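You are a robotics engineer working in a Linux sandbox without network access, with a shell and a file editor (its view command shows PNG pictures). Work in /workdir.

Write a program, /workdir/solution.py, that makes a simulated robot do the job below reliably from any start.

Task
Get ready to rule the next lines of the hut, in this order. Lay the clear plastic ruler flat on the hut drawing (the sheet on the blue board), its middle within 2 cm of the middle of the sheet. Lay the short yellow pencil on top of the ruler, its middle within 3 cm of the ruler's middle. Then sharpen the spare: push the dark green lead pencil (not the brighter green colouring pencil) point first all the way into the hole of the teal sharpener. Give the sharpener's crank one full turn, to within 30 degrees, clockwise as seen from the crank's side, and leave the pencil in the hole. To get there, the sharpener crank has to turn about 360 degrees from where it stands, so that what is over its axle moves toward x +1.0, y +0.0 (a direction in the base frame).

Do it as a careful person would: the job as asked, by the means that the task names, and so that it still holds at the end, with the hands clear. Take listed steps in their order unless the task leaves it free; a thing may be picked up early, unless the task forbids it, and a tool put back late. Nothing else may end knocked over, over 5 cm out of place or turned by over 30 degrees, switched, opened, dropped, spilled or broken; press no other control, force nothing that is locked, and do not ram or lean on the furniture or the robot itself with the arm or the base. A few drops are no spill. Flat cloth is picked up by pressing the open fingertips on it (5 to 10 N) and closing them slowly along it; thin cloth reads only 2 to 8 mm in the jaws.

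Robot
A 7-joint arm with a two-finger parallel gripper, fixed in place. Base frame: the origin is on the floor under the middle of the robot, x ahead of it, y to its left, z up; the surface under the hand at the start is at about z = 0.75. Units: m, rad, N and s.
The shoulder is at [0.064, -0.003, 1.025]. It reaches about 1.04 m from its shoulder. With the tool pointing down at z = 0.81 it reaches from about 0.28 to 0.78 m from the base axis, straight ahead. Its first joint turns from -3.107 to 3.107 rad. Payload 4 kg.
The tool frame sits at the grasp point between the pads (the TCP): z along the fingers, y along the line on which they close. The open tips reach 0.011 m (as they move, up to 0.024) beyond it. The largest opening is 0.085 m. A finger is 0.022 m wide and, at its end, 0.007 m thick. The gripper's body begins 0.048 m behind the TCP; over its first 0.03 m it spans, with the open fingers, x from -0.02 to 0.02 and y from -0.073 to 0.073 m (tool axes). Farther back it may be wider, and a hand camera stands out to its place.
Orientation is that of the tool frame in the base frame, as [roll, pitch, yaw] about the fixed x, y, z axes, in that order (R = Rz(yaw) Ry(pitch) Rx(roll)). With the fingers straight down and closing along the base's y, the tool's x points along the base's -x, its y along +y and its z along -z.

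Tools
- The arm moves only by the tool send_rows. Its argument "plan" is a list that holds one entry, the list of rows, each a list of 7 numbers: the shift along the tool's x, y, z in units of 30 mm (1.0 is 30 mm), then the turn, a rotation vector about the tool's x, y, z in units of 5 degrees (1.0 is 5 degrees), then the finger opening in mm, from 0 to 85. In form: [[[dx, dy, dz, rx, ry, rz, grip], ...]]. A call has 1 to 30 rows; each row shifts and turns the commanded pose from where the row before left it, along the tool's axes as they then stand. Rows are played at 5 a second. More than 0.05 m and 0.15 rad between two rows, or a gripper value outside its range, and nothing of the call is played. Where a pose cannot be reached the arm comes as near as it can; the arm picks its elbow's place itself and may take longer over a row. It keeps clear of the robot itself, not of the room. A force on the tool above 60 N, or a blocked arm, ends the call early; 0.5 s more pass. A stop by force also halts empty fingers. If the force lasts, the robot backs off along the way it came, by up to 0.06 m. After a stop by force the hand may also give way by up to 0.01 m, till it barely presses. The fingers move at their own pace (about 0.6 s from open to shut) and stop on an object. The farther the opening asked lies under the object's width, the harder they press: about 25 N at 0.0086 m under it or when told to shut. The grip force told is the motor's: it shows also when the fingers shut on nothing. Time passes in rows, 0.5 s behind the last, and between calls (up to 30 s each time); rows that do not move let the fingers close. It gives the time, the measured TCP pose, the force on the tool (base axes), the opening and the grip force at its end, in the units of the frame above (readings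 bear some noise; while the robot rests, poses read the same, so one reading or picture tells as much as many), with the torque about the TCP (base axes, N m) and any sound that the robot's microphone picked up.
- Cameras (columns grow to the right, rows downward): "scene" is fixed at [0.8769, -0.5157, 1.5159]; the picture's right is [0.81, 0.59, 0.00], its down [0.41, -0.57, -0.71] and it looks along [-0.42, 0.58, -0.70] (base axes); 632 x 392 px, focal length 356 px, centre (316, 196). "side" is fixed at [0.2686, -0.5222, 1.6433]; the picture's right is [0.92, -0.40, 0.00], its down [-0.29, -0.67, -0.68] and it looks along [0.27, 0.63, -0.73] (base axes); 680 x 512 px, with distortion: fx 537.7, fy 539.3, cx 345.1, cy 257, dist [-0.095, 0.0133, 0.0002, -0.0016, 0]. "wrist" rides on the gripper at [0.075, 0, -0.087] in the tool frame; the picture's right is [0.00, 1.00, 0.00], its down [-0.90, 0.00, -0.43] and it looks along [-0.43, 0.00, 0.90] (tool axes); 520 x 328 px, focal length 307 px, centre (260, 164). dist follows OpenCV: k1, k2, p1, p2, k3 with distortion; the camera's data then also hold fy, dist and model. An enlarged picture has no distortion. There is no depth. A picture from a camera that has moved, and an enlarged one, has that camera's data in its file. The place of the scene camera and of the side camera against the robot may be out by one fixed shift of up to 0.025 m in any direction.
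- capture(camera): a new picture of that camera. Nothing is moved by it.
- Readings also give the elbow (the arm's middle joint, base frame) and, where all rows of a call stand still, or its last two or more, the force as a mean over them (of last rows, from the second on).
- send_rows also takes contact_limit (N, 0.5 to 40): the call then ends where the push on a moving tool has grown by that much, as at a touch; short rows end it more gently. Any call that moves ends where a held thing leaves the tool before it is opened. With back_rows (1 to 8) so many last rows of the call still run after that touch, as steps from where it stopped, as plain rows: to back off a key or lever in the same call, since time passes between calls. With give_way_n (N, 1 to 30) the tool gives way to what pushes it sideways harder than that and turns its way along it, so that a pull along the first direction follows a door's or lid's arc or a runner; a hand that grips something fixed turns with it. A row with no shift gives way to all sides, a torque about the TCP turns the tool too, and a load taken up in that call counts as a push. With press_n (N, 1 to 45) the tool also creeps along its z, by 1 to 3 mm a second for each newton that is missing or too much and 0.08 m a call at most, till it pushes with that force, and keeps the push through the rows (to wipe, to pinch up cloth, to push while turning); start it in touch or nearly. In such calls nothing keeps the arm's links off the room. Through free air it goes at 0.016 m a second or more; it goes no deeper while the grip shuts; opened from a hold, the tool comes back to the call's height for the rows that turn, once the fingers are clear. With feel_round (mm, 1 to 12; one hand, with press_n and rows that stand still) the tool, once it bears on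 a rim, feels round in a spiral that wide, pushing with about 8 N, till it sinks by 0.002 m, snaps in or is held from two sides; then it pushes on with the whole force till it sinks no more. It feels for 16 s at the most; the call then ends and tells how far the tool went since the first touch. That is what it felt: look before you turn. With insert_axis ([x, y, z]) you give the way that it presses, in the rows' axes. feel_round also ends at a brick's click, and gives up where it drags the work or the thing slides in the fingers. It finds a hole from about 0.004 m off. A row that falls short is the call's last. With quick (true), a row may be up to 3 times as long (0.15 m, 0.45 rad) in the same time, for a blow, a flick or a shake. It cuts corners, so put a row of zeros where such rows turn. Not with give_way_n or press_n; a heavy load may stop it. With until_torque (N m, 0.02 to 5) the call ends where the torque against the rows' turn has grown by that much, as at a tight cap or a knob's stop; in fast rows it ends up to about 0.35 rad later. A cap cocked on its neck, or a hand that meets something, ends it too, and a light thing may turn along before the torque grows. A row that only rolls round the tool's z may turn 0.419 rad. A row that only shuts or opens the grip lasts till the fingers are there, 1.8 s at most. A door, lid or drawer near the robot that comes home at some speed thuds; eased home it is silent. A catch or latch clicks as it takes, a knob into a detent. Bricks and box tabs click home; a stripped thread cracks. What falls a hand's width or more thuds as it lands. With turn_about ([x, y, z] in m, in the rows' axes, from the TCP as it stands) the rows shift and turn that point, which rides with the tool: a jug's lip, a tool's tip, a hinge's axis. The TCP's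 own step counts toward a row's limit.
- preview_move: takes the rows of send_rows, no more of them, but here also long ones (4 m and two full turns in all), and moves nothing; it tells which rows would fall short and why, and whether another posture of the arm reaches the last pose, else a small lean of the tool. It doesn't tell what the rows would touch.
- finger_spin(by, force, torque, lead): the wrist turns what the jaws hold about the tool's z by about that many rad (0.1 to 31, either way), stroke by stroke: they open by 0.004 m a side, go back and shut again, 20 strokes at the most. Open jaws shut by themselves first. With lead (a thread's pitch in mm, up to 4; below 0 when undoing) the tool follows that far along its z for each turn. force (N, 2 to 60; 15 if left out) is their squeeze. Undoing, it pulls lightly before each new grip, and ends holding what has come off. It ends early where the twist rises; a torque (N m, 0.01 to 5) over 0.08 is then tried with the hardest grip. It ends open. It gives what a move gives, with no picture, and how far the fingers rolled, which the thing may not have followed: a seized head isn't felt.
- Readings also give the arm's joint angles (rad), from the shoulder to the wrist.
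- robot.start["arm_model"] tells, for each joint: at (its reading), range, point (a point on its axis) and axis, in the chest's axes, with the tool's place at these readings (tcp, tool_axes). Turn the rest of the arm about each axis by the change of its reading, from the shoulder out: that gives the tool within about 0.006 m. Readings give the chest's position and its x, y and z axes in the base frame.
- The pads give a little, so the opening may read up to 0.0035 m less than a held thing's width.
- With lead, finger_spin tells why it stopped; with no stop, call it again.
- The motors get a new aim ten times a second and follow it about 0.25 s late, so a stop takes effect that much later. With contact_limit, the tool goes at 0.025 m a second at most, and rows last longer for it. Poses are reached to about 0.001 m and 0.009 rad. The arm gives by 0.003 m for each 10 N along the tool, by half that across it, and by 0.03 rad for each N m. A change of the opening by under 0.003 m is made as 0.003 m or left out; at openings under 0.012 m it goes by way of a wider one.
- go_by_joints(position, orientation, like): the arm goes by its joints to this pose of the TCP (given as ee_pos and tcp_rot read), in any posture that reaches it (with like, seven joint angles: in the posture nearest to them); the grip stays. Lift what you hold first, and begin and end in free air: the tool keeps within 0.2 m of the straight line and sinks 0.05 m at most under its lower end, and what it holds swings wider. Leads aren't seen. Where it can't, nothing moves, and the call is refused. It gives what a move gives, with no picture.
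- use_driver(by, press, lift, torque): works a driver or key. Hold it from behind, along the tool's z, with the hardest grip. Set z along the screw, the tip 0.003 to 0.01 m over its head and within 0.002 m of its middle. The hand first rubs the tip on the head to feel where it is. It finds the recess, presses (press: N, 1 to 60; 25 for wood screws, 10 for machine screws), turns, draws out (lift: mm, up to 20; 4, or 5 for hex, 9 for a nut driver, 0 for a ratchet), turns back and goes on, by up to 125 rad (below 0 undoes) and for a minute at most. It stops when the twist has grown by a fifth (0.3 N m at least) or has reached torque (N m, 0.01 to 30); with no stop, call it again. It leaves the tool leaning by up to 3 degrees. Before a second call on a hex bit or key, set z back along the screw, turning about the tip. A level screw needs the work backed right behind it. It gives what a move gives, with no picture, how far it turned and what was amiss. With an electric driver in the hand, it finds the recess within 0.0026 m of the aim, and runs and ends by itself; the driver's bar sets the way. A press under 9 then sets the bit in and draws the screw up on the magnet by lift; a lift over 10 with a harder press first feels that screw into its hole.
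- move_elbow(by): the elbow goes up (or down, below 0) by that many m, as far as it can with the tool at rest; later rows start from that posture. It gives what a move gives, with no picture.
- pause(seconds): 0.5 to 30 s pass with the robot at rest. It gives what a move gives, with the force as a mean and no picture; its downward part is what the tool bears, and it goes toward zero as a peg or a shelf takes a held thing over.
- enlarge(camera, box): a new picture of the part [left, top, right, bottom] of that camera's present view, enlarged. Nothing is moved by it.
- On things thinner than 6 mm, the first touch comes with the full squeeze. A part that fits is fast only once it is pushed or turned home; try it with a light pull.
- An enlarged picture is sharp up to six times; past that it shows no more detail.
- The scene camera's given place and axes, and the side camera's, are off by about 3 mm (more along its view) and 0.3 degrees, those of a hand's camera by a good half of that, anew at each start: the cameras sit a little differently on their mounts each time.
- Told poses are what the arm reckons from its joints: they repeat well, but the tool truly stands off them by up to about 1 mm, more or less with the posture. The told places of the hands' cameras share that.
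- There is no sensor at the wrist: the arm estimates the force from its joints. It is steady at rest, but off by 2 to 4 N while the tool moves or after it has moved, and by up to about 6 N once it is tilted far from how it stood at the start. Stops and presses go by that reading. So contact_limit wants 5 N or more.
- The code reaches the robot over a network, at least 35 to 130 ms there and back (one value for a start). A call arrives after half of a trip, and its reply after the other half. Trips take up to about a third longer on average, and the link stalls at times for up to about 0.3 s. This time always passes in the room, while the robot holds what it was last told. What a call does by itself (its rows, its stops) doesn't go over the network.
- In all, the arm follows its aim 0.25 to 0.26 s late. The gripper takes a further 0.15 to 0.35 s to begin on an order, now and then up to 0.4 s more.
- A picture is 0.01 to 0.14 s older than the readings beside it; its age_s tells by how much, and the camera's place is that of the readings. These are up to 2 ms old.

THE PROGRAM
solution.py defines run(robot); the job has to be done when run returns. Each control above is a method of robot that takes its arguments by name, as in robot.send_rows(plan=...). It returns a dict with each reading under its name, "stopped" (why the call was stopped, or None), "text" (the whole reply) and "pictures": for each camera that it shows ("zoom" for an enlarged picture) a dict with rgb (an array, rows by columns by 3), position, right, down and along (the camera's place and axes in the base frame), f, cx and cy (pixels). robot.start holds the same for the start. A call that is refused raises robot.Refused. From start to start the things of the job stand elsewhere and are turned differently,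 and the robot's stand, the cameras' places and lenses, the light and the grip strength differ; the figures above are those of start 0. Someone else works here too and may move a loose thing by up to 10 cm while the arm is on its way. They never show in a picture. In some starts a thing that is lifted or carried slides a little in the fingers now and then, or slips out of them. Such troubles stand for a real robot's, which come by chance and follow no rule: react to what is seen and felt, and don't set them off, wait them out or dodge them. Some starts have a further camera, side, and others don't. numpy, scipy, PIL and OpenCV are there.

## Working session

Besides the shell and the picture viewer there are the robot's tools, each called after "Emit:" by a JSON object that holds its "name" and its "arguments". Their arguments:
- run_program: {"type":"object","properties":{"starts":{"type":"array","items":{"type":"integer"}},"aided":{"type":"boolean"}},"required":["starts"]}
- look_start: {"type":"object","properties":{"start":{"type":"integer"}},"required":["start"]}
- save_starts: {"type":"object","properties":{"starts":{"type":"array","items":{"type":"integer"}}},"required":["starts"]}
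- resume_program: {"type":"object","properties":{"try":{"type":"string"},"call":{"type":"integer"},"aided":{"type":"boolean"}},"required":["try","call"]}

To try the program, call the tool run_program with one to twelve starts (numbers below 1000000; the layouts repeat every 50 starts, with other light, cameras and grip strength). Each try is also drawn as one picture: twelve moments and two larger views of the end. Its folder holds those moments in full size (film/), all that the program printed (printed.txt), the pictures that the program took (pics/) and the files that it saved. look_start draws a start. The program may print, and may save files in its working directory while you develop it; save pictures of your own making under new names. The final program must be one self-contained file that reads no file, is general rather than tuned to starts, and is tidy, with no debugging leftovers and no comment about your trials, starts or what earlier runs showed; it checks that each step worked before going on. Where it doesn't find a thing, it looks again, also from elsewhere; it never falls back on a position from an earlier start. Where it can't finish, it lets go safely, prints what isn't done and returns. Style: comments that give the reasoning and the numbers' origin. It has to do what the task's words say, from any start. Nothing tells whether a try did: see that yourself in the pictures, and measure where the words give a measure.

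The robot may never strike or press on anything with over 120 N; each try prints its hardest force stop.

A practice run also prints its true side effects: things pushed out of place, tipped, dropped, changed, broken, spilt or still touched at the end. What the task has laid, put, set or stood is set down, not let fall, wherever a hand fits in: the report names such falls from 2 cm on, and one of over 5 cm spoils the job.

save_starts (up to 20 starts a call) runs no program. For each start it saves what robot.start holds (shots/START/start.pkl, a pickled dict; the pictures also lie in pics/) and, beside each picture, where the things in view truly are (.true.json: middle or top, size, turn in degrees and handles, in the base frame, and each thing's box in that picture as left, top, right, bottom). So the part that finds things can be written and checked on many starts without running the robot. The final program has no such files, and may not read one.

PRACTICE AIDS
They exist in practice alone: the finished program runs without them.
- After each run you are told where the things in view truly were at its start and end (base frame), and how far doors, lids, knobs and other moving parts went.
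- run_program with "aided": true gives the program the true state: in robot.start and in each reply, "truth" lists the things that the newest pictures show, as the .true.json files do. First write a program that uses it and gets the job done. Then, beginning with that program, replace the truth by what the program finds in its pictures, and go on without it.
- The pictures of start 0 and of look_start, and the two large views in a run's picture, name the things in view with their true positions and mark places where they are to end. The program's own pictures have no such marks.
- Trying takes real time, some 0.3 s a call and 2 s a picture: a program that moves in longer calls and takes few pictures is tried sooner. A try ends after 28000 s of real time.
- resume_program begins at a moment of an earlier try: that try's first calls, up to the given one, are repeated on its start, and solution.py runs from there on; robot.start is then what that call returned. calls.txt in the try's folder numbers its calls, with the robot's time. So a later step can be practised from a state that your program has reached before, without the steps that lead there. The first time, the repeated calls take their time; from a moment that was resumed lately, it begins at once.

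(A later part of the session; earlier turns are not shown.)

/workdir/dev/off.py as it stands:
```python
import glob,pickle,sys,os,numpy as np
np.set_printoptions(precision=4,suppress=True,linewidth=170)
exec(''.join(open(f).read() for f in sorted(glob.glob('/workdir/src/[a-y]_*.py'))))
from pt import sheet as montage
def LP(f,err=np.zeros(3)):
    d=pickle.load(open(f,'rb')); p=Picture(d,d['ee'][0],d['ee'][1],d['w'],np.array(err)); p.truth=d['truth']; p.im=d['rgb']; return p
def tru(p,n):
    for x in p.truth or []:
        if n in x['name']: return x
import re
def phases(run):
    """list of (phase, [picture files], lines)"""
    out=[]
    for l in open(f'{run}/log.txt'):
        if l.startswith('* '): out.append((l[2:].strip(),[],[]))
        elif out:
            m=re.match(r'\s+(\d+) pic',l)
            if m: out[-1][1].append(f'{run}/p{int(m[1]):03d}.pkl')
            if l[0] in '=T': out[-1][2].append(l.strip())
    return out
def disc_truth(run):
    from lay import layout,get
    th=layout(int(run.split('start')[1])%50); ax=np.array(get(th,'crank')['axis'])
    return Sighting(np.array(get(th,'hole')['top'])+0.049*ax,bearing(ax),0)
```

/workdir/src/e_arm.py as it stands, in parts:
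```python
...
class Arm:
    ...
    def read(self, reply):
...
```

```bash
cd /workdir; grep -E "measure_sharpener|front_end|= feel|TROUBLE|find (green|sharp)" runs/058_start485/log.txt | cut -c1-260 | tail -62 | head -34; sed -n '/^  12[4-9] /,/^  150 /p' runs/058_start485/log.txt | cut -c1-170 | head -42
```

```text
* measure_sharpener
= find sharpener [ 0.5977 -0.1907  0.814 ] 0.0 doubt 0.11
= measure_sharpener (Sighting(middle=array([ 0.599 , -0.1477,  0.824 ]), heading=np.float64(1.5685397258596967), doubt=np.float64(0.2810629203279518)), array([ 0.0008, -0.0012, -0.0023]), Sighting(middle=array([ 0.2017, -0.0004,  0.75  ]), heading=np.float64(-
= feel -0.2
= feel 0.2
TROUBLE it slipped out of the fingers
TROUBLE it is no longer where it was
= feel 0.0
= feel -0.8
= feel 1.6
= front_end [33.925  -0.2979]
= feel 0.3
= feel -0.2
= find green pencil [0.4906 0.1114 0.7535] 68.2 doubt 0.41
= front_end [58.9507 -0.0224]
= feel 0.2
= front_end [58.2618  2.357 ]
= front_end [59.8699 -0.3368]
= feel 0.5
TROUBLE the pencil does not go into the hole
= find green pencil [0.4907 0.1108 0.7535] 68.1 doubt 0.37
= front_end [58.748   0.8087]
= feel 0.6
= front_end [58.7805  2.0301]
= front_end [58.0126 -0.3028]
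= feel 0.3
TROUBLE the pencil does not go into the hole
= find green pencil [0.4904 0.1102 0.7535] 67.7 doubt 0.38
= front_end [58.2504 -0.0223]
= feel 0.3
= front_end [58.9931  2.2007]
= front_end [59.5963 -0.5176]
= feel 0.6
TROUBLE the pencil does not go into the hole
  124 205s send 8 [0.4903 0.1118 0.8344] F [ 0  1 -2] w 40.7 q [ 0.   0.6 -0.3  1.8  0.3  0.8  0.7] 
  125 206s send 3 [0.4898 0.1113 0.7945] F [ 0  0 -1] w 40.7 q [ 0.1  0.7 -0.3  1.8  0.3  0.7  0.7] 
  126 pic
= front_end [58.9507 -0.0224]
= confirm True
  127 207s send 1 [0.4896 0.1115 0.7946] F [ 0  0 -1] w 16.6 q [ 0.1  0.7 -0.3  1.8  0.3  0.7  0.7] 
  128 208s send 3 [0.4905 0.1112 0.7837] F [0 0 1] w 16.6 q [ 0.   0.7 -0.3  1.8  0.3  0.6  0.7] 
  129 211s send 7 conta=5 [0.4909 0.1118 0.7742] F [-2 -1  1] w 16.6 q [ 0.1  0.7 -0.3  1.8  0.3  0.6  0.6] stopped in row 7: the force on the tool changed by as much a
= feel 0.2
  130 212s send 1 [0.4909 0.1118 0.7742] F [-1 -1  0] w 8.1 q [ 0.1  0.7 -0.3  1.9  0.3  0.6  0.6] 
  131 pic
= front_end [58.2618  2.357 ]
  132 214s send 5 [0.491  0.1114 0.8046] F [-1 -1  0] w 8.1 q [ 0.   0.7 -0.3  1.8  0.3  0.7  0.7] 
  133 220s send 30 [ 0.5867 -0.0165  0.805 ] F [ 1  2 -2] w 8.1 q [ 0.2  0.8  0.3  1.5 -0.3  0.9 -0.9] 
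  134 222s send 5 [ 0.5988 -0.0431  0.8042] F [ 1  2 -1] w 8.1 q [ 0.2  0.8  0.4  1.5 -0.4  0.9 -1.2] 
  135 223s send 3 [ 0.5999 -0.0426  0.8443] F [ 1 -1 -2] w 8.1 q [ 0.2  0.8  0.4  1.5 -0.4  1.  -1.2] 
  136 224s send 2 [ 0.5988 -0.0603  0.845 ] F [ 1  1 -1] w 8.1 q [ 0.1  0.8  0.4  1.5 -0.4  1.  -1.2] 
  137 225s send 1 [ 0.5992 -0.0613  0.8438] F [1 0 0] w 8.1 q [ 0.1  0.8  0.4  1.4 -0.4  1.  -1.2] 
  138 226s send 1 [ 0.5991 -0.0611  0.845 ] F [ 2  0 -1] w 8.1 q [ 0.1  0.8  0.4  1.4 -0.4  1.  -1.2] 
  139 227s send 1 [ 0.5985 -0.0601  0.8439] F [ 2  0 -1] w 8.1 q [ 0.1  0.8  0.4  1.5 -0.4  1.  -1.2] 
  140 pic
= front_end [59.8699 -0.3368]
  141 228s send 2 [ 0.5998 -0.043   0.845 ] F [ 1 -1 -2] w 8.1 q [ 0.2  0.8  0.4  1.5 -0.4  1.  -1.2] 
  142 230s send 5 [ 0.5991 -0.042   0.8038] F [ 1  0 -1] w 8.1 q [ 0.2  0.8  0.4  1.5 -0.4  0.9 -1.2] 
  143 236s send 30 [0.5097 0.0939 0.8043] F [ 1  0 -1] w 7.0 q [ 0.1  0.7 -0.2  1.8  0.2  0.7  0.4] 
  144 238s send 5 [0.4902 0.1108 0.8044] F [ 1 -1 -2] w 7.0 q [ 0.   0.7 -0.3  1.8  0.3  0.7  0.7] 
  145 239s send 3 [0.4905 0.1114 0.7813] F [-1 -1 -2] w 7.0 q [ 0.1  0.7 -0.3  1.8  0.3  0.6  0.6] 
  146 241s send 7 conta=5 [0.4908 0.1113 0.7745] F [0 0 0] w 7.0 q [ 0.1  0.7 -0.3  1.8  0.3  0.6  0.6] stopped in row 7: the force on the tool changed by as much a
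= feel 0.5
  147 242s send 1 [0.4908 0.1115 0.7765] F [ 0  0 -1] w 7.0 q [ 0.1  0.7 -0.3  1.8  0.3  0.6  0.6] 
  148 243s send 1 [0.4908 0.1117 0.7767] F [ 0 -1 -1] w 14.8 q [ 0.1  0.7 -0.3  1.8  0.3  0.6  0.6] 
  149 244s send 4 [0.4906 0.1112 0.8018] F [ 0 -1 -1] w 14.8 q [ 0.   0.7 -0.3  1.8  0.3  0.7  0.7] 
TROUBLE the pencil does not go into the hole
* let_go
  150 246s send 1 [0.4906 0.1112 0.8018] F [ 0 -1 -1] w 22.9 q [ 0.   0.7 -0.3  1.8  0.3  0.7  0.7] 
```

```bash
cd /workdir; cat /tmp/v.py; python /tmp/v.py 3 058_start485:126 058_start485:131 058_start485:140; cat > dev/fe.py <<'E'
import glob,re,sys,numpy as np
rows=[]
for r in sys.argv[1:]:
    try: L=open(r+'/log.txt').read().split('\n')
    except: continue
    ph='';cur=[]
    for l in L:
        if l.startswith('* ') and l[2:] in('lay_ruler','lay_yellow','insert_green','turn_crank'):
            if ph=='insert_green' and len([c for c in cur if not isinstance(c,float)])>=3: rows.append((r[5:],cur))
            ph=l[2:]; cur=[]
        m=re.match(r'= front_end \[(.*)\]',l)
        if m: cur.append(np.array([float(x) for x in m[1].split()]))
        m=re.match(r'= feel (.*)',l)
        if m and len([c for c in cur if not isinstance(c,float)])>=3: cur.append(float(m[1]))
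A=np.array([np.r_[c[0],c[1],c[2],c[3]] for r,c in rows])
print(len(A)); 
for r,c in rows:
    d=c[2]-c[1]
    if not(abs(d[1])<1.3 and abs(d[0])<4 and abs(c[2][1])<1.6 and c[3]<5): print(r,*[np.round(x,1) for x in c])
ok=A[(A[:,6]<5)&np.isfinite(A).all(1)]
print('lat pre',np.percentile(ok[:,1],[0,5,50,95,100]).round(1),'taken',np.percentile(ok[:,3],[0,5,50,95,100]).round(1),'mouth',np.percentile(ok[:,5],[0,5,50,95,100]).round(1))
print('ahead taken-pre',np.percentile(ok[:,2]-ok[:,0],[0,5,50,95,100]).round(1),'mouth-pre',np.percentile(ok[:,4]-ok[:,0],[0,5,50,95,100]).round(1))
E
python dev/fe.py runs/03[5-9]_* runs/04[0-2]_* runs/056* runs/058*
```

```text
import sys; sys.path[:0]=['dev','.']
from off import *
ims=[]
for f in sys.argv[2:]:
    r,n=f.split(':')
    p=LP(f'runs/{r}/p{int(n):03d}.pkl'); im=cv2.resize(np.ascontiguousarray(p.im),(520,328),interpolation=cv2.INTER_AREA); cv2.putText(im,f,(3,12),0,.45,(0,255,0)); ims.append(im)
montage(ims,int(sys.argv[1]))
(330, 1566, 3)Traceback (most recent call last):
  File "/workdir/dev/fe.py", line 15, in <module>
    A=np.array([np.r_[c[0],c[1],c[2],c[3]] for r,c in rows])
                                     ~^^^
IndexError: list index out of range
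```

View /tmp/m.png

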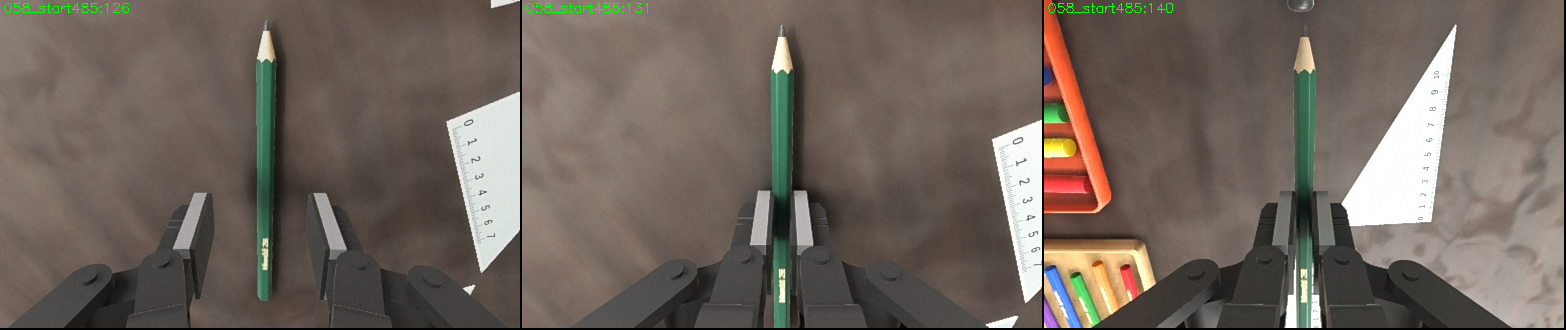

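```bash
cd /workdir && ls && wc -l src/*.py && cat src/a_head.py
```

```text
__pycache__
br.py
clean.sh
dev
final_candidate.py
grid.py
last.sh
lay.py
lg.sh
mk.sh
mont.py
pics
pin.py
runs
seg.sh
shots
solution.py
src
src_bak_022
src_bak_038
src_bak_044
start0
summ.py
tri.py
  158 src/a_head.py
  189 src/b_see.py
  175 src/c_see2.py
  109 src/d_sharp.py
  142 src/e_arm.py
  634 src/f_job.py
   69 src/z_spy.py
 1476 total
"""Lay the ruler on the drawing and the yellow pencil on it, then sharpen the green pencil.

Everything is found with the wrist camera. Each step is a loop of looking, acting and looking
again, so a thing that was moved or has slipped is simply found and taken anew.
Lengths are in metres and angles in radians, in the base frame unless said otherwise.
"""
from collections import namedtuple
from itertools import combinations, product

import cv2
import numpy as np
from numpy import radians
from numpy.linalg import norm
from scipy.optimize import least_squares
from scipy.spatial.transform import Rotation

UP = np.array([0.0, 0.0, 1.0])

# Heights and sizes of the things, measured in pictures and by touch. Heights only guide the
# eye and the approach: the last millimetres are always felt.
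DESK_Z = 0.75
SHEET_Z = DESK_Z + 0.013  # board, pad and paper
SHEET_HALF = np.array([0.297, 0.210]) / 2  # A4
RULER_HALF = np.array([0.156, 0.028]) / 2
RULER_THICK = 0.002
PENCIL_RADIUS = 0.0035  # hexagonal, 7 mm over the flats
GREEN_LENGTH = 0.150
GREEN_PAINT = 0.134  # the rest is the bare point
YELLOW_PAINT = 0.078  # with the pale base of its point
HOLE_Z = DESK_Z + 0.074
HOLE_DEPTH = 0.049  # from the metal disc on the sharpener's front
CRANK_RADIUS = 0.035
CRANK_ARM_BACK = 0.092  # behind that disc
HANDLE_BACK = 0.112  # where the fingers take the handle, clear of the crank's arm
HANDLE_WIDTH = 0.0137

# The arm, from its description and its arm_model.
SHOULDER = np.array([0.06, 0.0, 1.025])
UPPER_ARM, FOREARM, WRIST_TO_TCP = 0.4208, 0.3143, 0.3095
PAD_HALF = 0.011  # half a finger's width
OPEN = 0.085
CAMERA = np.array([0.075, 0.0, -0.087])  # in tool axes
WHOLE_FRAME = (0, 0, 520, 328)
ABOVE_FINGERS = (92, 0, 428, 212)  # the part of the frame that open fingers leave free
ABOVE_FINGERS_SLANT = radians(-15)  # its middle ray, against the fingers' direction

# The tool's pose. heading: where the camera's side points; tilt: fingers leaning that way.
Pose = namedtuple("Pose", "at heading tilt")
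# A thing as seen. doubt is at most 1 where it was seen whole and looks as it should.
Sighting = namedtuple("Sighting", "middle heading doubt")


class Trouble(Exception):
    """A step cannot go on as planned."""


# ---------------------------------------------------------------------------- geometry

def along(angle):
    return np.array([np.cos(angle), np.sin(angle), 0.0])


def axes(heading):
    """Rows: ahead, to the left, up."""
    return np.array([along(heading), along(heading + np.pi / 2), UP])


def bearing(vector):
    return np.arctan2(vector[1], vector[0])


def wrap(angle, period=2 * np.pi):
    return (angle + period / 2) % period - period / 2


def at_height(point, z):
    return np.array([point[0], point[1], z])


def apart(a, b):
    """Distance as seen from above."""
    return norm((a - b)[:2])


def offset_from(thing, points):
    """Points in a thing's own level axes: along it and across it."""
    return ((points - thing.middle) @ axes(thing.heading).T)[..., :2]


def covers(thing, half, points):
    return np.all(np.abs(offset_from(thing, points)) < half, axis=-1)


def tip_length(opening):
    """How far the fingertips reach beyond the TCP: they swing forward as they close."""
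    return np.interp(opening, [0.008, 0.028, 0.04, 0.06, OPEN],
                     [0.024, 0.0233, 0.0219, 0.0186, 0.0107])


def attitude(heading, tilt):
    """The tool's axes as columns."""
    cos, sin = np.cos(tilt), np.sin(tilt)
    return axes(heading).T @ np.array([[cos, 0, sin], [0, -1, 0], [sin, 0, -cos]])


def raised(pose, by):
    return pose._replace(at=pose.at + by * UP)


def shoulder_to_wrist(pose):
    return pose.at - WRIST_TO_TCP * attitude(pose.heading, pose.tilt)[:, 2] - SHOULDER


def plain_posture(pose):
    """Turn, shoulder, elbow, wrist bend and roll that reach a pose with the elbow upward."""
    wrist = shoulder_to_wrist(pose)
    span = np.clip(norm(wrist), 0.2, UPPER_ARM + FOREARM - 1e-6)
    elbow = np.arccos((span**2 - UPPER_ARM**2 - FOREARM**2) / (2 * UPPER_ARM * FOREARM))
    shoulder = (np.arctan2(norm(wrist[:2]), wrist[2])
                - np.arctan2(FOREARM * np.sin(elbow), UPPER_ARM + FOREARM * np.cos(elbow)))
    turn = bearing(wrist)
    forearm = np.sin(shoulder + elbow) * along(turn) + np.cos(shoulder + elbow) * UP
    bend = np.arccos(forearm @ attitude(pose.heading, pose.tilt)[:, 2])
    return turn, shoulder, elbow, bend, wrap(pose.heading - turn)


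def in_reach(*poses):
    """Whether the joints stay a little inside their ranges (elbow 0.04 to 2.53, bend 2.04,
    roll 3.05) and the upper arm leans forward: upright, it leaves the elbow free to swing."""
    for pose in poses:
        _, shoulder, elbow, bend, roll = plain_posture(pose)
        if not (shoulder > 0.08 and 0.36 < elbow < 2.48 and bend < 1.95 and abs(roll) < 2.85):
            return False
    return True


def tips_at(point, heading, tilt, opening):
    """The pose with the fingertips' middle over a point and their lowest edge at its height."""
    fingers = attitude(heading, tilt)[:, 2]
    return Pose(point - tip_length(opening) * fingers + PAD_HALF * abs(np.sin(tilt)) * UP,
                heading, tilt)


def camera_at(point, heading, tilt):
    return Pose(point - attitude(heading, tilt) @ CAMERA, heading, tilt)


def tilts(wish, low=-40, high=60):
    """Tilts in steps of 2 degrees, those nearest to the wished one (in degrees) first."""
    return radians(sorted(range(low, high + 1, 2), key=lambda tilt: abs(tilt - wish)))


def first(options, what):
    for option in options:
        return option
    raise Trouble(f"{what} is out of reach")
```

```bash
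cd /workdir && sed -n 1,520p src/f_job.py
```

```text
# ---------------------------------------------------------------------------- the ruler's way

RULER_GRIP_BACK = 0.064  # from its middle: the whole pad just fits on the end
RULER_OPENING = 0.044
CELL, DEEP, WIDE = 0.004, 110, 400  # a grid of 0.44 by 1.6 m along the desk's edge


def edge_depths(skew):
    """How far inside the desk's edge the ruler's middle may lie for a grip on its overhang:
    the open fingers must pass the edge with 7 mm to spare, and the ruler must not tip."""
    most = ((RULER_GRIP_BACK - PAD_HALF) * np.cos(skew)
            - (RULER_OPENING / 2 + 0.007) * abs(np.sin(skew)) - 0.007)
    return max(most - 0.028, 0.012), most


def short_way(sheet):
    """The heading of the sheet's short sides, away from the arm."""
    outward = bearing(sheet.middle - SHOULDER)
    return outward + wrap(sheet.heading + np.pi / 2 - outward, np.pi)


def lay_heading(sheet):
    """Straight across the sheet, or as near to that as lets the hand reach its middle."""
    for heading in np.linspace(short_way(sheet), bearing(sheet.middle - SHOULDER), 5):
        if in_reach(tips_at(sheet.middle + 0.025 * UP, heading, radians(25), 0.008)):
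            break
    return heading


def ruler_poses(ruler, sheet, back=RULER_GRIP_BACK, deepest=0.0, slope=0.0):
    """Poses to take the ruler so far behind its middle and to lay it on the sheet, or None.
    Their tilts differ by the slope at which it lies, so that it arrives level."""
    spot, heading = ruler.middle - back * along(ruler.heading), lay_heading(sheet)
    if norm(spot[:2]) < 0.3:  # the robot's stand reaches nearly to the desk's edge
        return None
    for tilt in tilts(4, -16, 32):
        # All of the pads' width goes below the ruler; with less, it droops about its grip.
        z = max(DESK_Z - 0.004 - 0.016 * abs(np.sin(tilt)), deepest)
        take = tips_at(at_height(spot, z), ruler.heading, tilt + slope, 2 * RULER_HALF[1])
        lay = tips_at(sheet.middle - back * along(heading), heading, tilt, 2 * RULER_HALF[1])
        if in_reach(take, raised(take, 0.06), lay, raised(lay, 0.03)):
            return take, lay
    return None


def poses_off_board(ruler, sheet):
    """The same for a ruler that fell onto the board or leans on something. The fingers go down
    to the desk beside the paper, as near to the ruler's middle as they can: on the paper they
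    would only ruck it up. None if less than 6 mm of the ruler's end can be had that way."""
    fingers = np.array(list(product((-PAD_HALF, PAD_HALF), np.linspace(-0.029, 0.029, 5), [0])))
    backs = [back for back in np.arange(0.016, RULER_HALF[0] + 0.006, 0.002)
             if not covers(sheet, SHEET_HALF + 0.002, ruler.middle
                           + (fingers - [back, 0, 0]) @ axes(ruler.heading)).any()]
    if not backs:
        return None
    # The board's edge is 5 mm inside the paper's. With its middle off it, the ruler leans.
    spine = strip(ruler.middle, ruler.heading, 0, RULER_HALF[0])
    borne = spine[covers(sheet, SHEET_HALF - 0.005, spine)]
    lever = apart(borne[0], ruler.middle) if len(borne) else 0
    slope = (SHEET_Z - DESK_Z) / (RULER_HALF[0] + lever) if lever else 0
    back = np.clip(RULER_GRIP_BACK, backs[0], backs[0] + 0.006)
    return ruler_poses(ruler, sheet, back, DESK_Z + 0.0005, slope)


def room_to_turn(ruler, edge, clutter):
    """Where the ruler's middle should go, within 4 cm, for it to sweep the least clutter as
    it turns square to the edge; and how much clutter that still is."""
    def swept(place):
        return sum(covers(Sighting(ruler.middle + share * (place - ruler.middle),
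                                   ruler.heading + share * (edge.heading - ruler.heading), 0),
                          RULER_HALF + 0.004, clutter).sum() for share in np.linspace(0, 1, 8))

    aside = (ruler.middle + 0.04 * along(angle) for angle in radians(range(0, 360, 45)))
    place = min([ruler.middle] + [at for at in aside if offset_from(edge, at)[0] > 0.05], key=swept)
    return place, swept(place)


def next_leg(ruler, edge, sheet, clutter):
    """Where to slide the ruler next on its way to a place at the edge where it can be taken.
    On a grid of places for its middle, the cost to go is spread out from those places."""
    skew = wrap(ruler.heading - edge.heading)
    corner = np.array([np.mean(edge_depths(skew)), -CELL * WIDE / 2])
    cells = np.moveaxis(np.mgrid[:DEEP, :WIDE], 0, -1)

    def place(cell):
        return at_height(edge.middle + (corner + CELL * cell) @ axes(edge.heading)[:2],
                         ruler.middle[2])

    # Distances from the clutter grown by the ruler's outline; 24 cells hold its overhang.
    hits = np.round((offset_from(edge, clutter) - corner) / CELL).astype(int) + [24, 0]
    taken, outline = np.zeros((DEEP + 24, WIDE), np.uint8), np.zeros((49, 49), np.uint8)
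    taken[tuple(hits[np.all((hits >= 0) & (hits < taken.shape), axis=1)].T)] = 1
    corners = np.array(list(product((-1, 1), (-1, 1)))) * RULER_HALF @ axes(skew)[:2, :2]
    cv2.fillConvexPoly(outline, cv2.convexHull(
        np.round(corners[:, ::-1] / CELL + 24).astype(np.int32)), 1)
    room = CELL * cv2.distanceTransform(1 - cv2.dilate(taken, outline), cv2.DIST_L2, 5)[24:]
    # A stretch counts up to 20 times more within 24 mm of something, 300 times more in touch.
    toll = 1 + 20 * np.clip(1 - room / 0.024, 0, 1)**2 + 300 * (room == 0)

    takeable = np.array([ruler_poses(ruler._replace(middle=place(cell)), sheet) is not None
                         for cell in cells[0]], np.uint8)
    # The ruler won't follow exactly, so the place must do 16 mm to either side as well.
    takeable = cv2.erode(takeable[None], np.ones((1, 9), np.uint8))[0] > 0
    if not takeable.any():
        raise Trouble("no place on the desk's edge is in reach")
    # Places past the robot, seen from the sheet, make for a long carry: they count 20 cm more.
    past = (corner[1] + CELL * np.arange(WIDE)) * offset_from(edge, sheet.middle)[1] < 0
    to_go = np.full(toll.shape, 1e6)
    to_go[0, takeable] = (0.02 * toll[0] + 0.2 * past)[takeable]
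    for _ in range(WIDE):
        padded = np.pad(to_go, 1, constant_values=1e6)
        for i, j in product(range(3), range(3)):
            stride = CELL * np.hypot(i - 1, j - 1)
            to_go = np.minimum(to_go, padded[i:i + DEEP, j:j + WIDE] + stride * toll)

    # The ruler creeps under the fingers, so legs are 12 cm at most; a short one must be the last.
    # Each must bring it nearer, or it could be drawn to and fro in front of a narrow pass.
    start = np.clip((offset_from(edge, ruler.middle) - corner) / CELL, 0, cells[-1, -1])
    lengths = norm(cells - start, axis=-1) * CELL
    nearer = to_go <= to_go[tuple(np.round(start).astype(int))]
    last = (cells[..., 0] == 0) & takeable
    ends = cells[nearer & (lengths < 0.12) & ((lengths > 0.025) | last)]
    lines = np.round(start + np.linspace(0, 1, 30)[:, None, None] * (ends - start)).astype(int)
    cost = toll[lines[..., 0], lines[..., 1]].mean(axis=0) * lengths[tuple(ends.T)]
    return place(ends[np.argmin(0.9 * cost + to_go[tuple(ends.T)])])  # 0.9: rather a long leg


# ---------------------------------------------------------------------------- the job

def survey_pose(radius, heading, tilt):
    """The camera 40 cm over the desk, which is still under the lamp's shade."""
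    return camera_at(at_height(SHOULDER + radius * along(heading), DESK_Z + 0.4), heading, tilt)


class Job:
    """Each step's method looks first and returns True when the look shows the step done;
    otherwise it does the next thing needed and is called again."""

    def __init__(self, robot):
        self.arm = Arm(robot)
        self.overview = []
        self.surveys = 0
        self.last = {}
        self.edge = self.sheet = self.sharpener = self.ruler = self.unconfirmed = None
        self.clutter = self.picture = None
        self.propped = False
        self.crank_start = None
        self.cranked = 0.0

    # ------------------------------------------------------------------------ looking

    def under_lamp(self, pose):
        """The lamp's shade hangs 45 cm over the sheet, where the wrist is when the hand is up."""
        wrist = SHOULDER + shoulder_to_wrist(pose)
        if self.sheet is None:
            return apart(wrist, SHOULDER) > 0.48
        return apart(wrist, self.sheet.middle) < 0.2

    def fly(self, goal):
        pose = self.arm.pose
        if self.sheet and self.under_lamp(pose) and pose.at[2] < DESK_Z + 0.12:
            back = along(bearing(SHOULDER - pose.at))
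            self.arm.move(pose._replace(at=pose.at + 0.12 * back + 0.02 * UP), 0.03)
        self.arm.fly(goal)

    def look(self, point, distance, wish=15, heading=None, box=ABOVE_FINGERS):
        """Picture a point from this far, with the hand's tilt as near to the wish as can be."""
        heading = bearing(point - SHOULDER) if heading is None else heading

        def poses():
            for nearer, tilt in product((0, 0.04, 0.08), tilts(wish)):
                slant = tilt + ABOVE_FINGERS_SLANT
                ray = np.sin(slant) * along(heading) - np.cos(slant) * UP
                pose = camera_at(point - (distance - nearer) * ray, heading, tilt)
                if in_reach(pose) and not self.under_lamp(pose):
                    yield pose

        self.arm.grip = OPEN if self.arm.at[2] > DESK_Z + 0.04 else self.arm.grip
        self.fly(first(poses(), "the view"))
        if self.arm.opening < OPEN - 0.003:
            self.arm.stay(OPEN)
        return self.arm.picture(box)

    def survey(self):
        """Two overlapping rings of pictures, 0.15 to 0.9 m from the shoulder. Each new survey
        is turned against the last, so that glare and the pictures' borders fall elsewhere."""
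        shift = (0, 14, -8)[self.surveys % 3]
        self.surveys += 1
        self.arm.grip = OPEN
        way = 1 if bearing(self.arm.at - SHOULDER) < radians(15) else -1
        near = [(0.52, 10, angle, WHOLE_FRAME) for angle in range(-42, 79, 30)[::way]]
        far = [(0.56, 37, angle, ABOVE_FINGERS) for angle in range(-52, 79, 26)[::-way]]
        self.overview = []
        for radius, tilt, angle, box in near + far:
            self.fly(survey_pose(radius, radians(angle + shift), radians(tilt)))
            self.overview.append(self.arm.picture(box))
        self.edge = desk_edge(self.overview) or self.edge
        self.clutter = np.vstack([outlines(picture) for picture in self.overview])

    def on_desk(self, sightings):
        return by_doubt(thing for thing in sightings
                        if offset_from(self.edge, thing.middle)[0] > -0.04
                        and apart(thing.middle, SHOULDER) < 1.0)

    def ground(self, point):
        """The point dropped onto the sheet or the desk, whichever lies under it."""
        on_sheet = self.sheet and covers(self.sheet, SHEET_HALF, point)
        return at_height(point, SHEET_Z if on_sheet else DESK_Z)

    def leads(self, name, hints):
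        """Places to look for a thing: where it last was, round there, then all over the desk."""
        def likeliest(pictures):
            points = []
            for hint in self.on_desk(hints(pictures)):
                if all(apart(hint.middle, point) > 0.04 for point in points):
                    points.append(hint.middle)
            return points[:4]

        if name in self.last:
            yield self.last[name]
            yield from likeliest([self.look(self.ground(self.last[name]), 0.42, box=WHOLE_FRAME)])
        else:
            yield from likeliest(self.overview)
        self.survey()
        yield from likeliest(self.overview)

    def find(self, name, detect, hints=None, distance=0.3, **view):
        """Follow the leads till a close look shows the whole thing, and return that sighting."""
        def in_each(pictures):
            return [thing for picture in pictures for thing in detect(picture, DESK_Z * UP)]

        for point in self.leads(name, hints or in_each):
            for _ in range(3):
                point = self.ground(point)
                try:
                    self.picture = self.look(point, distance, **view)
                except Trouble:
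                    break
                seen = self.on_desk(detect(self.picture, point))
                if not seen:
                    break
                thing = seen[0]
                level = self.ground(thing.middle)[2] == point[2] or name == "sheet"
                # Farther from the picture's middle, one end may be cut off by the frame.
                if level and thing.doubt <= 1 and apart(thing.middle, point) < 0.025:
                    self.last[name] = thing.middle
                    return thing
                if level and apart(thing.middle, point) < 0.015:
                    break
                point = thing.middle
        raise Trouble(f"the {name} is not to be seen")

    def find_sheet(self):
        return self.find("sheet", lambda picture, _: drawing_sheets(picture),
                         distance=0.52, wish=50)

    def find_ruler(self):
        def detect(picture, point):
            fit = fit_ruler(picture, point + RULER_THICK / 2 * UP, 0.09)
            # Where it was laid, the pencil on it may hide half of one side.
            laid = self.ruler and apart(fit.middle, self.ruler.middle) < 0.025
            return [fit._replace(doubt=0.7 * fit.doubt) if laid else fit]

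        def hints(pictures):
            # On paper its ends don't show as light bars, so the sheet is always worth a look.
            return ruler_hints(pictures) + [self.sheet._replace(doubt=2.5)]

        ruler = self.find("ruler", detect, hints)
        clutter = np.vstack([self.clutter, outlines(self.picture)])
        # Its own glinting edges are no clutter; slanting views put them up to 1 cm aside.
        self.clutter = clutter[~covers(ruler, RULER_HALF + 0.012, clutter)]
        return ruler._replace(
            heading=self.edge.heading + wrap(ruler.heading - self.edge.heading, np.pi))

    def find_pencil(self, name, pencils):
        return self.find(name, lambda picture, point: pencils(picture, point[2] + PENCIL_RADIUS))

    def confirm(self, thing, seen):
        """With the hand just over a thing: if a last look misses it, someone may have moved it
        meanwhile. If the look from above then finds it unmoved, glare hid it, and we go on."""
        again = self.unconfirmed and apart(self.unconfirmed.middle, thing.middle) < 0.004
        self.unconfirmed = None if seen or again else thing
        if self.unconfirmed:
            raise Trouble("it is no longer where it was")

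    def get_bearings(self):
        self.arm.straighten(survey_pose(0.52, bearing(self.arm.at - SHOULDER), radians(10)))
        self.survey()
        if self.edge is None:
            raise Trouble("the desk's edge is not to be seen")
        self.sheet = self.find_sheet()
        return True

    def measure_sharpener(self):
        """From above, which gives its axis, and along that axis from both ends."""
        middle = self.find("sharpener", lambda picture, _: teal_things(picture),
                           distance=0.34).middle
        pictures = [self.picture]
        axis = by_doubt(fit_sharpener(pictures, middle, heading)[0]
                        for heading in radians(range(0, 180, 30)))[0].heading
        pictures += [self.look_at_end(middle, heading) for heading in (axis, axis + np.pi)]
        sharpener, error = min((fit_sharpener(pictures, middle, heading)
                                for heading in (axis, axis + np.pi)), key=lambda fit: fit[0].doubt)
        if sharpener.doubt > 1:
            raise Trouble("the sharpener's hole cannot be made out")
        self.sharpener = sharpener
        self.arm.camera_error = self.arm.camera_error + error
        return True

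    def look_at_end(self, middle, heading):
        """The camera stands out along the heading and looks back at 40 degrees."""
        return self.look(at_height(middle, HOLE_Z - 0.02), 0.27, -25, heading)

    # ------------------------------------------------------------------------ ruler

    def lay_ruler(self):
        """The rounded fingertips ride over a 2 mm ruler on the bare desk. So it is slid till
        its end overhangs the desk's edge, where the whole pads can close on it."""
        ruler = self.find_ruler()
        propped, self.propped = self.propped, False
        spine = strip(ruler.middle, ruler.heading, -RULER_HALF[0], RULER_HALF[0])
        if propped or covers(self.sheet, SHEET_HALF - 0.005, spine).any():
            self.sheet = self.find_sheet()
            if apart(ruler.middle, self.sheet.middle) < 0.022:  # 2 cm, and the error of sight
                self.ruler = ruler
                return True
            poses = poses_off_board(ruler, self.sheet)
            if poses is None:
                raise Trouble("the ruler fell where it cannot be taken")
            self.carry_ruler(ruler, *poses, slack=0.012)
            return False
        skew = ruler.heading - self.edge.heading
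        poses = ruler_poses(ruler, self.sheet)
        if poses and offset_from(self.edge, ruler.middle)[0] < edge_depths(skew)[1]:
            self.carry_ruler(ruler, *poses, slack=0.002)
            return False
        clutter = self.obstacles()
        place, swept = room_to_turn(ruler, self.edge, clutter)
        if abs(skew) > radians(30 if swept else 18):
            self.slide_ruler(ruler, place, -skew)
        else:
            self.slide_ruler(ruler, next_leg(ruler, self.edge, self.sheet, clutter))
        return False

    def obstacles(self):
        """The outlines on the desk. Those at its edge can't be told from the edge itself, so the
        pencils, which may lie there, are put in as well."""
        points = [self.clutter[offset_from(self.edge, self.clutter)[:, 0] > 0.01]]
        for pencils, length in ((yellow_pencils, 0.09), (green_pencils, GREEN_LENGTH)):
            seen = [pencil for picture in self.overview
                    for pencil in pencils(picture, DESK_Z + PENCIL_RADIUS)]
            points += [strip(pencil.middle, pencil.heading, -length / 2, length / 2, aside)
                       for pencil in self.on_desk(seen)[:1] for aside in (-0.004, 0.004)]
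        return np.vstack(points)

    def slide_ruler(self, ruler, target, turn=0.0):
        """Press on it with the fingertips and draw it along. It runs straightest when pressed
        near its middle, but the fingers must stay well over the desk, or it would tip. It
        turns only when pressed at an end, and then by 60 % of what the hand turns."""
        arm, opening = self.arm, 0.008
        # The ruler lags behind the fingers by 7 % of the way and 3 mm.
        shift = (target - ruler.middle) * (1.07 + 0.003 / max(apart(target, ruler.middle), 0.01))
        depth = min(offset_from(self.edge, point)[0] for point in (ruler.middle, target))
        ahead = RULER_GRIP_BACK if turn else np.clip(0.07 - depth, 0.015, 0.045)
        turned = ruler.heading + np.clip(turn / 0.6, -0.8, 0.8)
        top = ruler.middle + RULER_THICK / 2 * UP
        options = ((tips_at(top + ahead * along(ruler.heading), ruler.heading, tilt, opening),
                    tips_at(top + shift + ahead * along(turned), turned, tilt, opening))
                   for tilt in tilts(0, -24, 30))
        press, end = first(((press, end) for press, end in options
                            if in_reach(press, raised(press, 0.05), end)), "the ruler")
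        arm.grip = opening
        self.fly(raised(press, 0.05))
        arm.move(raised(press, 0.012), within=0.002)
        if not turn:
            self.confirm(ruler, far_end_shows(arm.picture(), ruler))
        if arm.feel(press, 0.004) > 0.003:
            self.propped = True
            raise Trouble("the ruler does not lie flat")
        arm.stay(opening, 2, press_n=7)
        arm.play(arm.path(raised(end, (arm.at - press.at)[2]), 0.01), press_n=7)
        arm.rise(0.03, 0.01)
        self.last["ruler"] = target

    def carry_ruler(self, ruler, take, lay, slack):
        """Slack: how much too early the fingers may meet something on their way down."""
        arm = self.arm
        arm.grip = RULER_OPENING
        self.fly(raised(take, 0.06))
        arm.move(raised(take, 0.02), within=0.001)
        self.confirm(ruler, sides_show(arm.picture(WHOLE_FRAME), ruler))
        if arm.feel(take, 0) > slack:
            raise Trouble("the fingers do not get down beside the ruler")
        arm.grasp(2 * RULER_HALF[1])
        # 4 cm up clears the board and what lies about, even if the far end should sag.
        arm.rise(0.04, 0.007)
        over = lay._replace(at=at_height(lay.at, arm.at[2]))
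        # It comes in over the sheet's long edge: should it fall, its end then still sticks out
        # beside the paper, on all but the last 4 cm, and can be taken again.
        inward = along(short_way(self.sheet))
        if (over.at - arm.at) @ inward > 0.1:
            arm.move(over._replace(at=over.at - 0.1 * inward), 0.025, within=0.01, swing=True)
        arm.move(over, 0.025)
        arm.set_down(lay)
        self.last["ruler"] = self.sheet.middle

    # ------------------------------------------------------------------------ pencils

    def front_end(self, paint, least, z):
        """In level tool axes, where the paint of the pencil between the fingers ends ahead."""
        hand = Sighting(self.arm.at, self.arm.pose.heading, 0)
        ends = [offset_from(hand, middle) + [length / 2, 0] for middle, heading, length, _
                in painted_sticks(self.arm.picture(WHOLE_FRAME), z, paint, least)
                if abs(wrap(heading - hand.heading, np.pi)) < radians(6)]
        return max((end for end in ends if abs(end[1]) < 0.005), key=lambda end: end[0],
                   default=np.full(2, np.nan))

    def take_pencil(self, pencil, take, paint, least, painted_ahead):
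        """The fingertips close right on the ground, which takes them down to the pencil's
        underside; any higher, and it may squirt out below the pads."""
        arm = self.arm
        arm.grip = 0.04
        self.fly(raised(take, 0.06))
        arm.move(raised(take, 0.02), within=0.001)
        end = pencil.middle + painted_ahead * along(take.heading)
        expected = (end - arm.at) @ along(take.heading)
        seen, _ = self.front_end(paint, least, pencil.middle[2])
        self.confirm(pencil, abs(seen - expected) < 0.012)
        arm.stay(0.017)
        # A finger is 13 mm thick where it passes the paper's edge, and brushing that sets the
        # ruler adrift. So the one on the board's side goes down close by the pencil.
        left = along(take.heading + np.pi / 2)
        for side in (left, -left):
            if covers(self.sheet, SHEET_HALF, pencil.middle + 0.028 * side):
                take = take._replace(at=take.at - 0.003 * side)
        arm.move(raised(take, 0.01), 0.005, within=0.001)
        if arm.feel(take, 0.004) > 0.0035:
            raise Trouble("a finger came down on something")
        arm.grasp(0.0075)

    def lay_yellow(self):
        arm, ruler = self.arm, self.ruler
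        pencil = self.find_pencil("yellow pencil", yellow_pencils)
        # Its middle must be over the ruler by its own radius, and within the 3 cm asked. What
        # is seen is the middle of its paint, which may be 9 mm farther from the point.
        askew = abs(np.sin(pencil.heading - ruler.heading))
        if covers(ruler, [0.02, RULER_HALF[1] - 0.004 - 0.009 * askew], pencil.middle):
            return True
        top = at_height(ruler.middle, SHEET_Z + RULER_THICK)
        options = ((tips_at(self.ground(pencil.middle), pencil.heading + a, tilt, 0.008),
                    tips_at(top, ruler.heading + b, tilt, 0.008))
                   for tilt in tilts(0, -20, 44) for a, b in product((0, np.pi), (0, np.pi)))
        take, lay = first(((take, lay) for take, lay in options
                           if in_reach(take, raised(take, 0.06), lay, raised(lay, 0.025))),
                          "the yellow pencil")
        self.take_pencil(pencil, take, yellow_paint, 0.13, YELLOW_PAINT / 2)
        high = lay.at[2] + 0.02
        arm.rise(high - arm.at[2], 0.007)
        arm.move(lay._replace(at=at_height(lay.at, high)), 0.025, swing=True)
        # A finger that has touched the paper may have set the ruler adrift on it.
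        self.ruler = realigned(arm.picture(WHOLE_FRAME), ruler)
        lay = lay._replace(at=lay.at + self.ruler.middle - ruler.middle)
        turned = tips_at(at_height(self.ruler.middle, top[2]),
                         lay.heading + self.ruler.heading - ruler.heading, lay.tilt, 0.008)
        arm.set_down(turned if in_reach(turned) else lay)
        self.last["yellow pencil"] = self.ruler.middle
        return False

    def in_line(self, outside, heading, tilt):
        """The pose that holds the green pencil by its middle on the hole's axis, with its point
        so far outside the disc. The fingertips are level with the pencil's underside."""
        out = along(self.sharpener.heading)
        middle = self.sharpener.middle + (outside + GREEN_LENGTH / 2) * out
        return tips_at(middle - PENCIL_RADIUS * UP, heading, tilt, 0.008)

    def green_outside(self):
        """How far the point of the pencil in the hole is outside the disc; None if it is empty."""
        out = along(self.sharpener.heading)
        picture = self.look(self.sharpener.middle + 0.06 * out, 0.26)
        # The rim of the teal body would pass for more green paint.
        grown = (SHARPENER_BODY + [0.008, 0, 0]) * [1, 1.2, 1]
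        picture.fill(picture.clear, self.sharpener.middle + grown @ axes(self.sharpener.heading), 0)
        for middle, heading, length, _ in painted_sticks(picture, HOLE_Z, green_paint, 0.2):
            ahead, aside = offset_from(self.sharpener, middle)
            askew = abs(wrap(heading - self.sharpener.heading, np.pi))
            if abs(aside) < 0.008 and askew < radians(8) and 0.08 < ahead + length / 2 < 0.15:
                return ahead + length / 2 - GREEN_LENGTH
        return None

    def insert_green(self):
        outside = self.green_outside()
        if outside is None:
            self.bring_green()
        elif outside < 0.005 - HOLE_DEPTH:
            return True
        else:
            hold = self.in_line(outside, self.sharpener.heading + np.pi, 0)
            self.arm.grip = 0.025
            self.fly(raised(hold, 0.08))
            self.arm.move(hold, 0.01, within=0.001)
            self.arm.grasp(0.0075)
            self.arm.feel(self.in_line(-HOLE_DEPTH, hold.heading, 0), 0.008, force=8)
        self.arm.release()
        self.arm.rise(0.06)
        return False

    def bring_green(self):
        """Take the green pencil and push it home; it is still in the fingers afterwards."""
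        if self.sharpener.doubt > 1:
            self.measure_sharpener()
        arm, inward = self.arm, self.sharpener.heading + np.pi
        pencil = self.find_pencil("green pencil", green_pencils)
        # The hand may face either end, whichever way its roll allows.
        options = ((tips_at(self.ground(pencil.middle), pencil.heading + back, tilt, 0.008), back)
                   for tilt in tilts(0, -20, 40) for back in (0, np.pi))
        take, back = first(((take, back) for take, back in options if in_reach(
            take, raised(take, 0.06), self.in_line(0.03, inward + back, take.tilt),
            raised(self.in_line(-HOLE_DEPTH, inward + back, take.tilt), 0.08))), "the green pencil")
        self.take_pencil(pencil, take, green_paint, 0.2,
                         GREEN_LENGTH / 2 if back else GREEN_PAINT - GREEN_LENGTH / 2)
```

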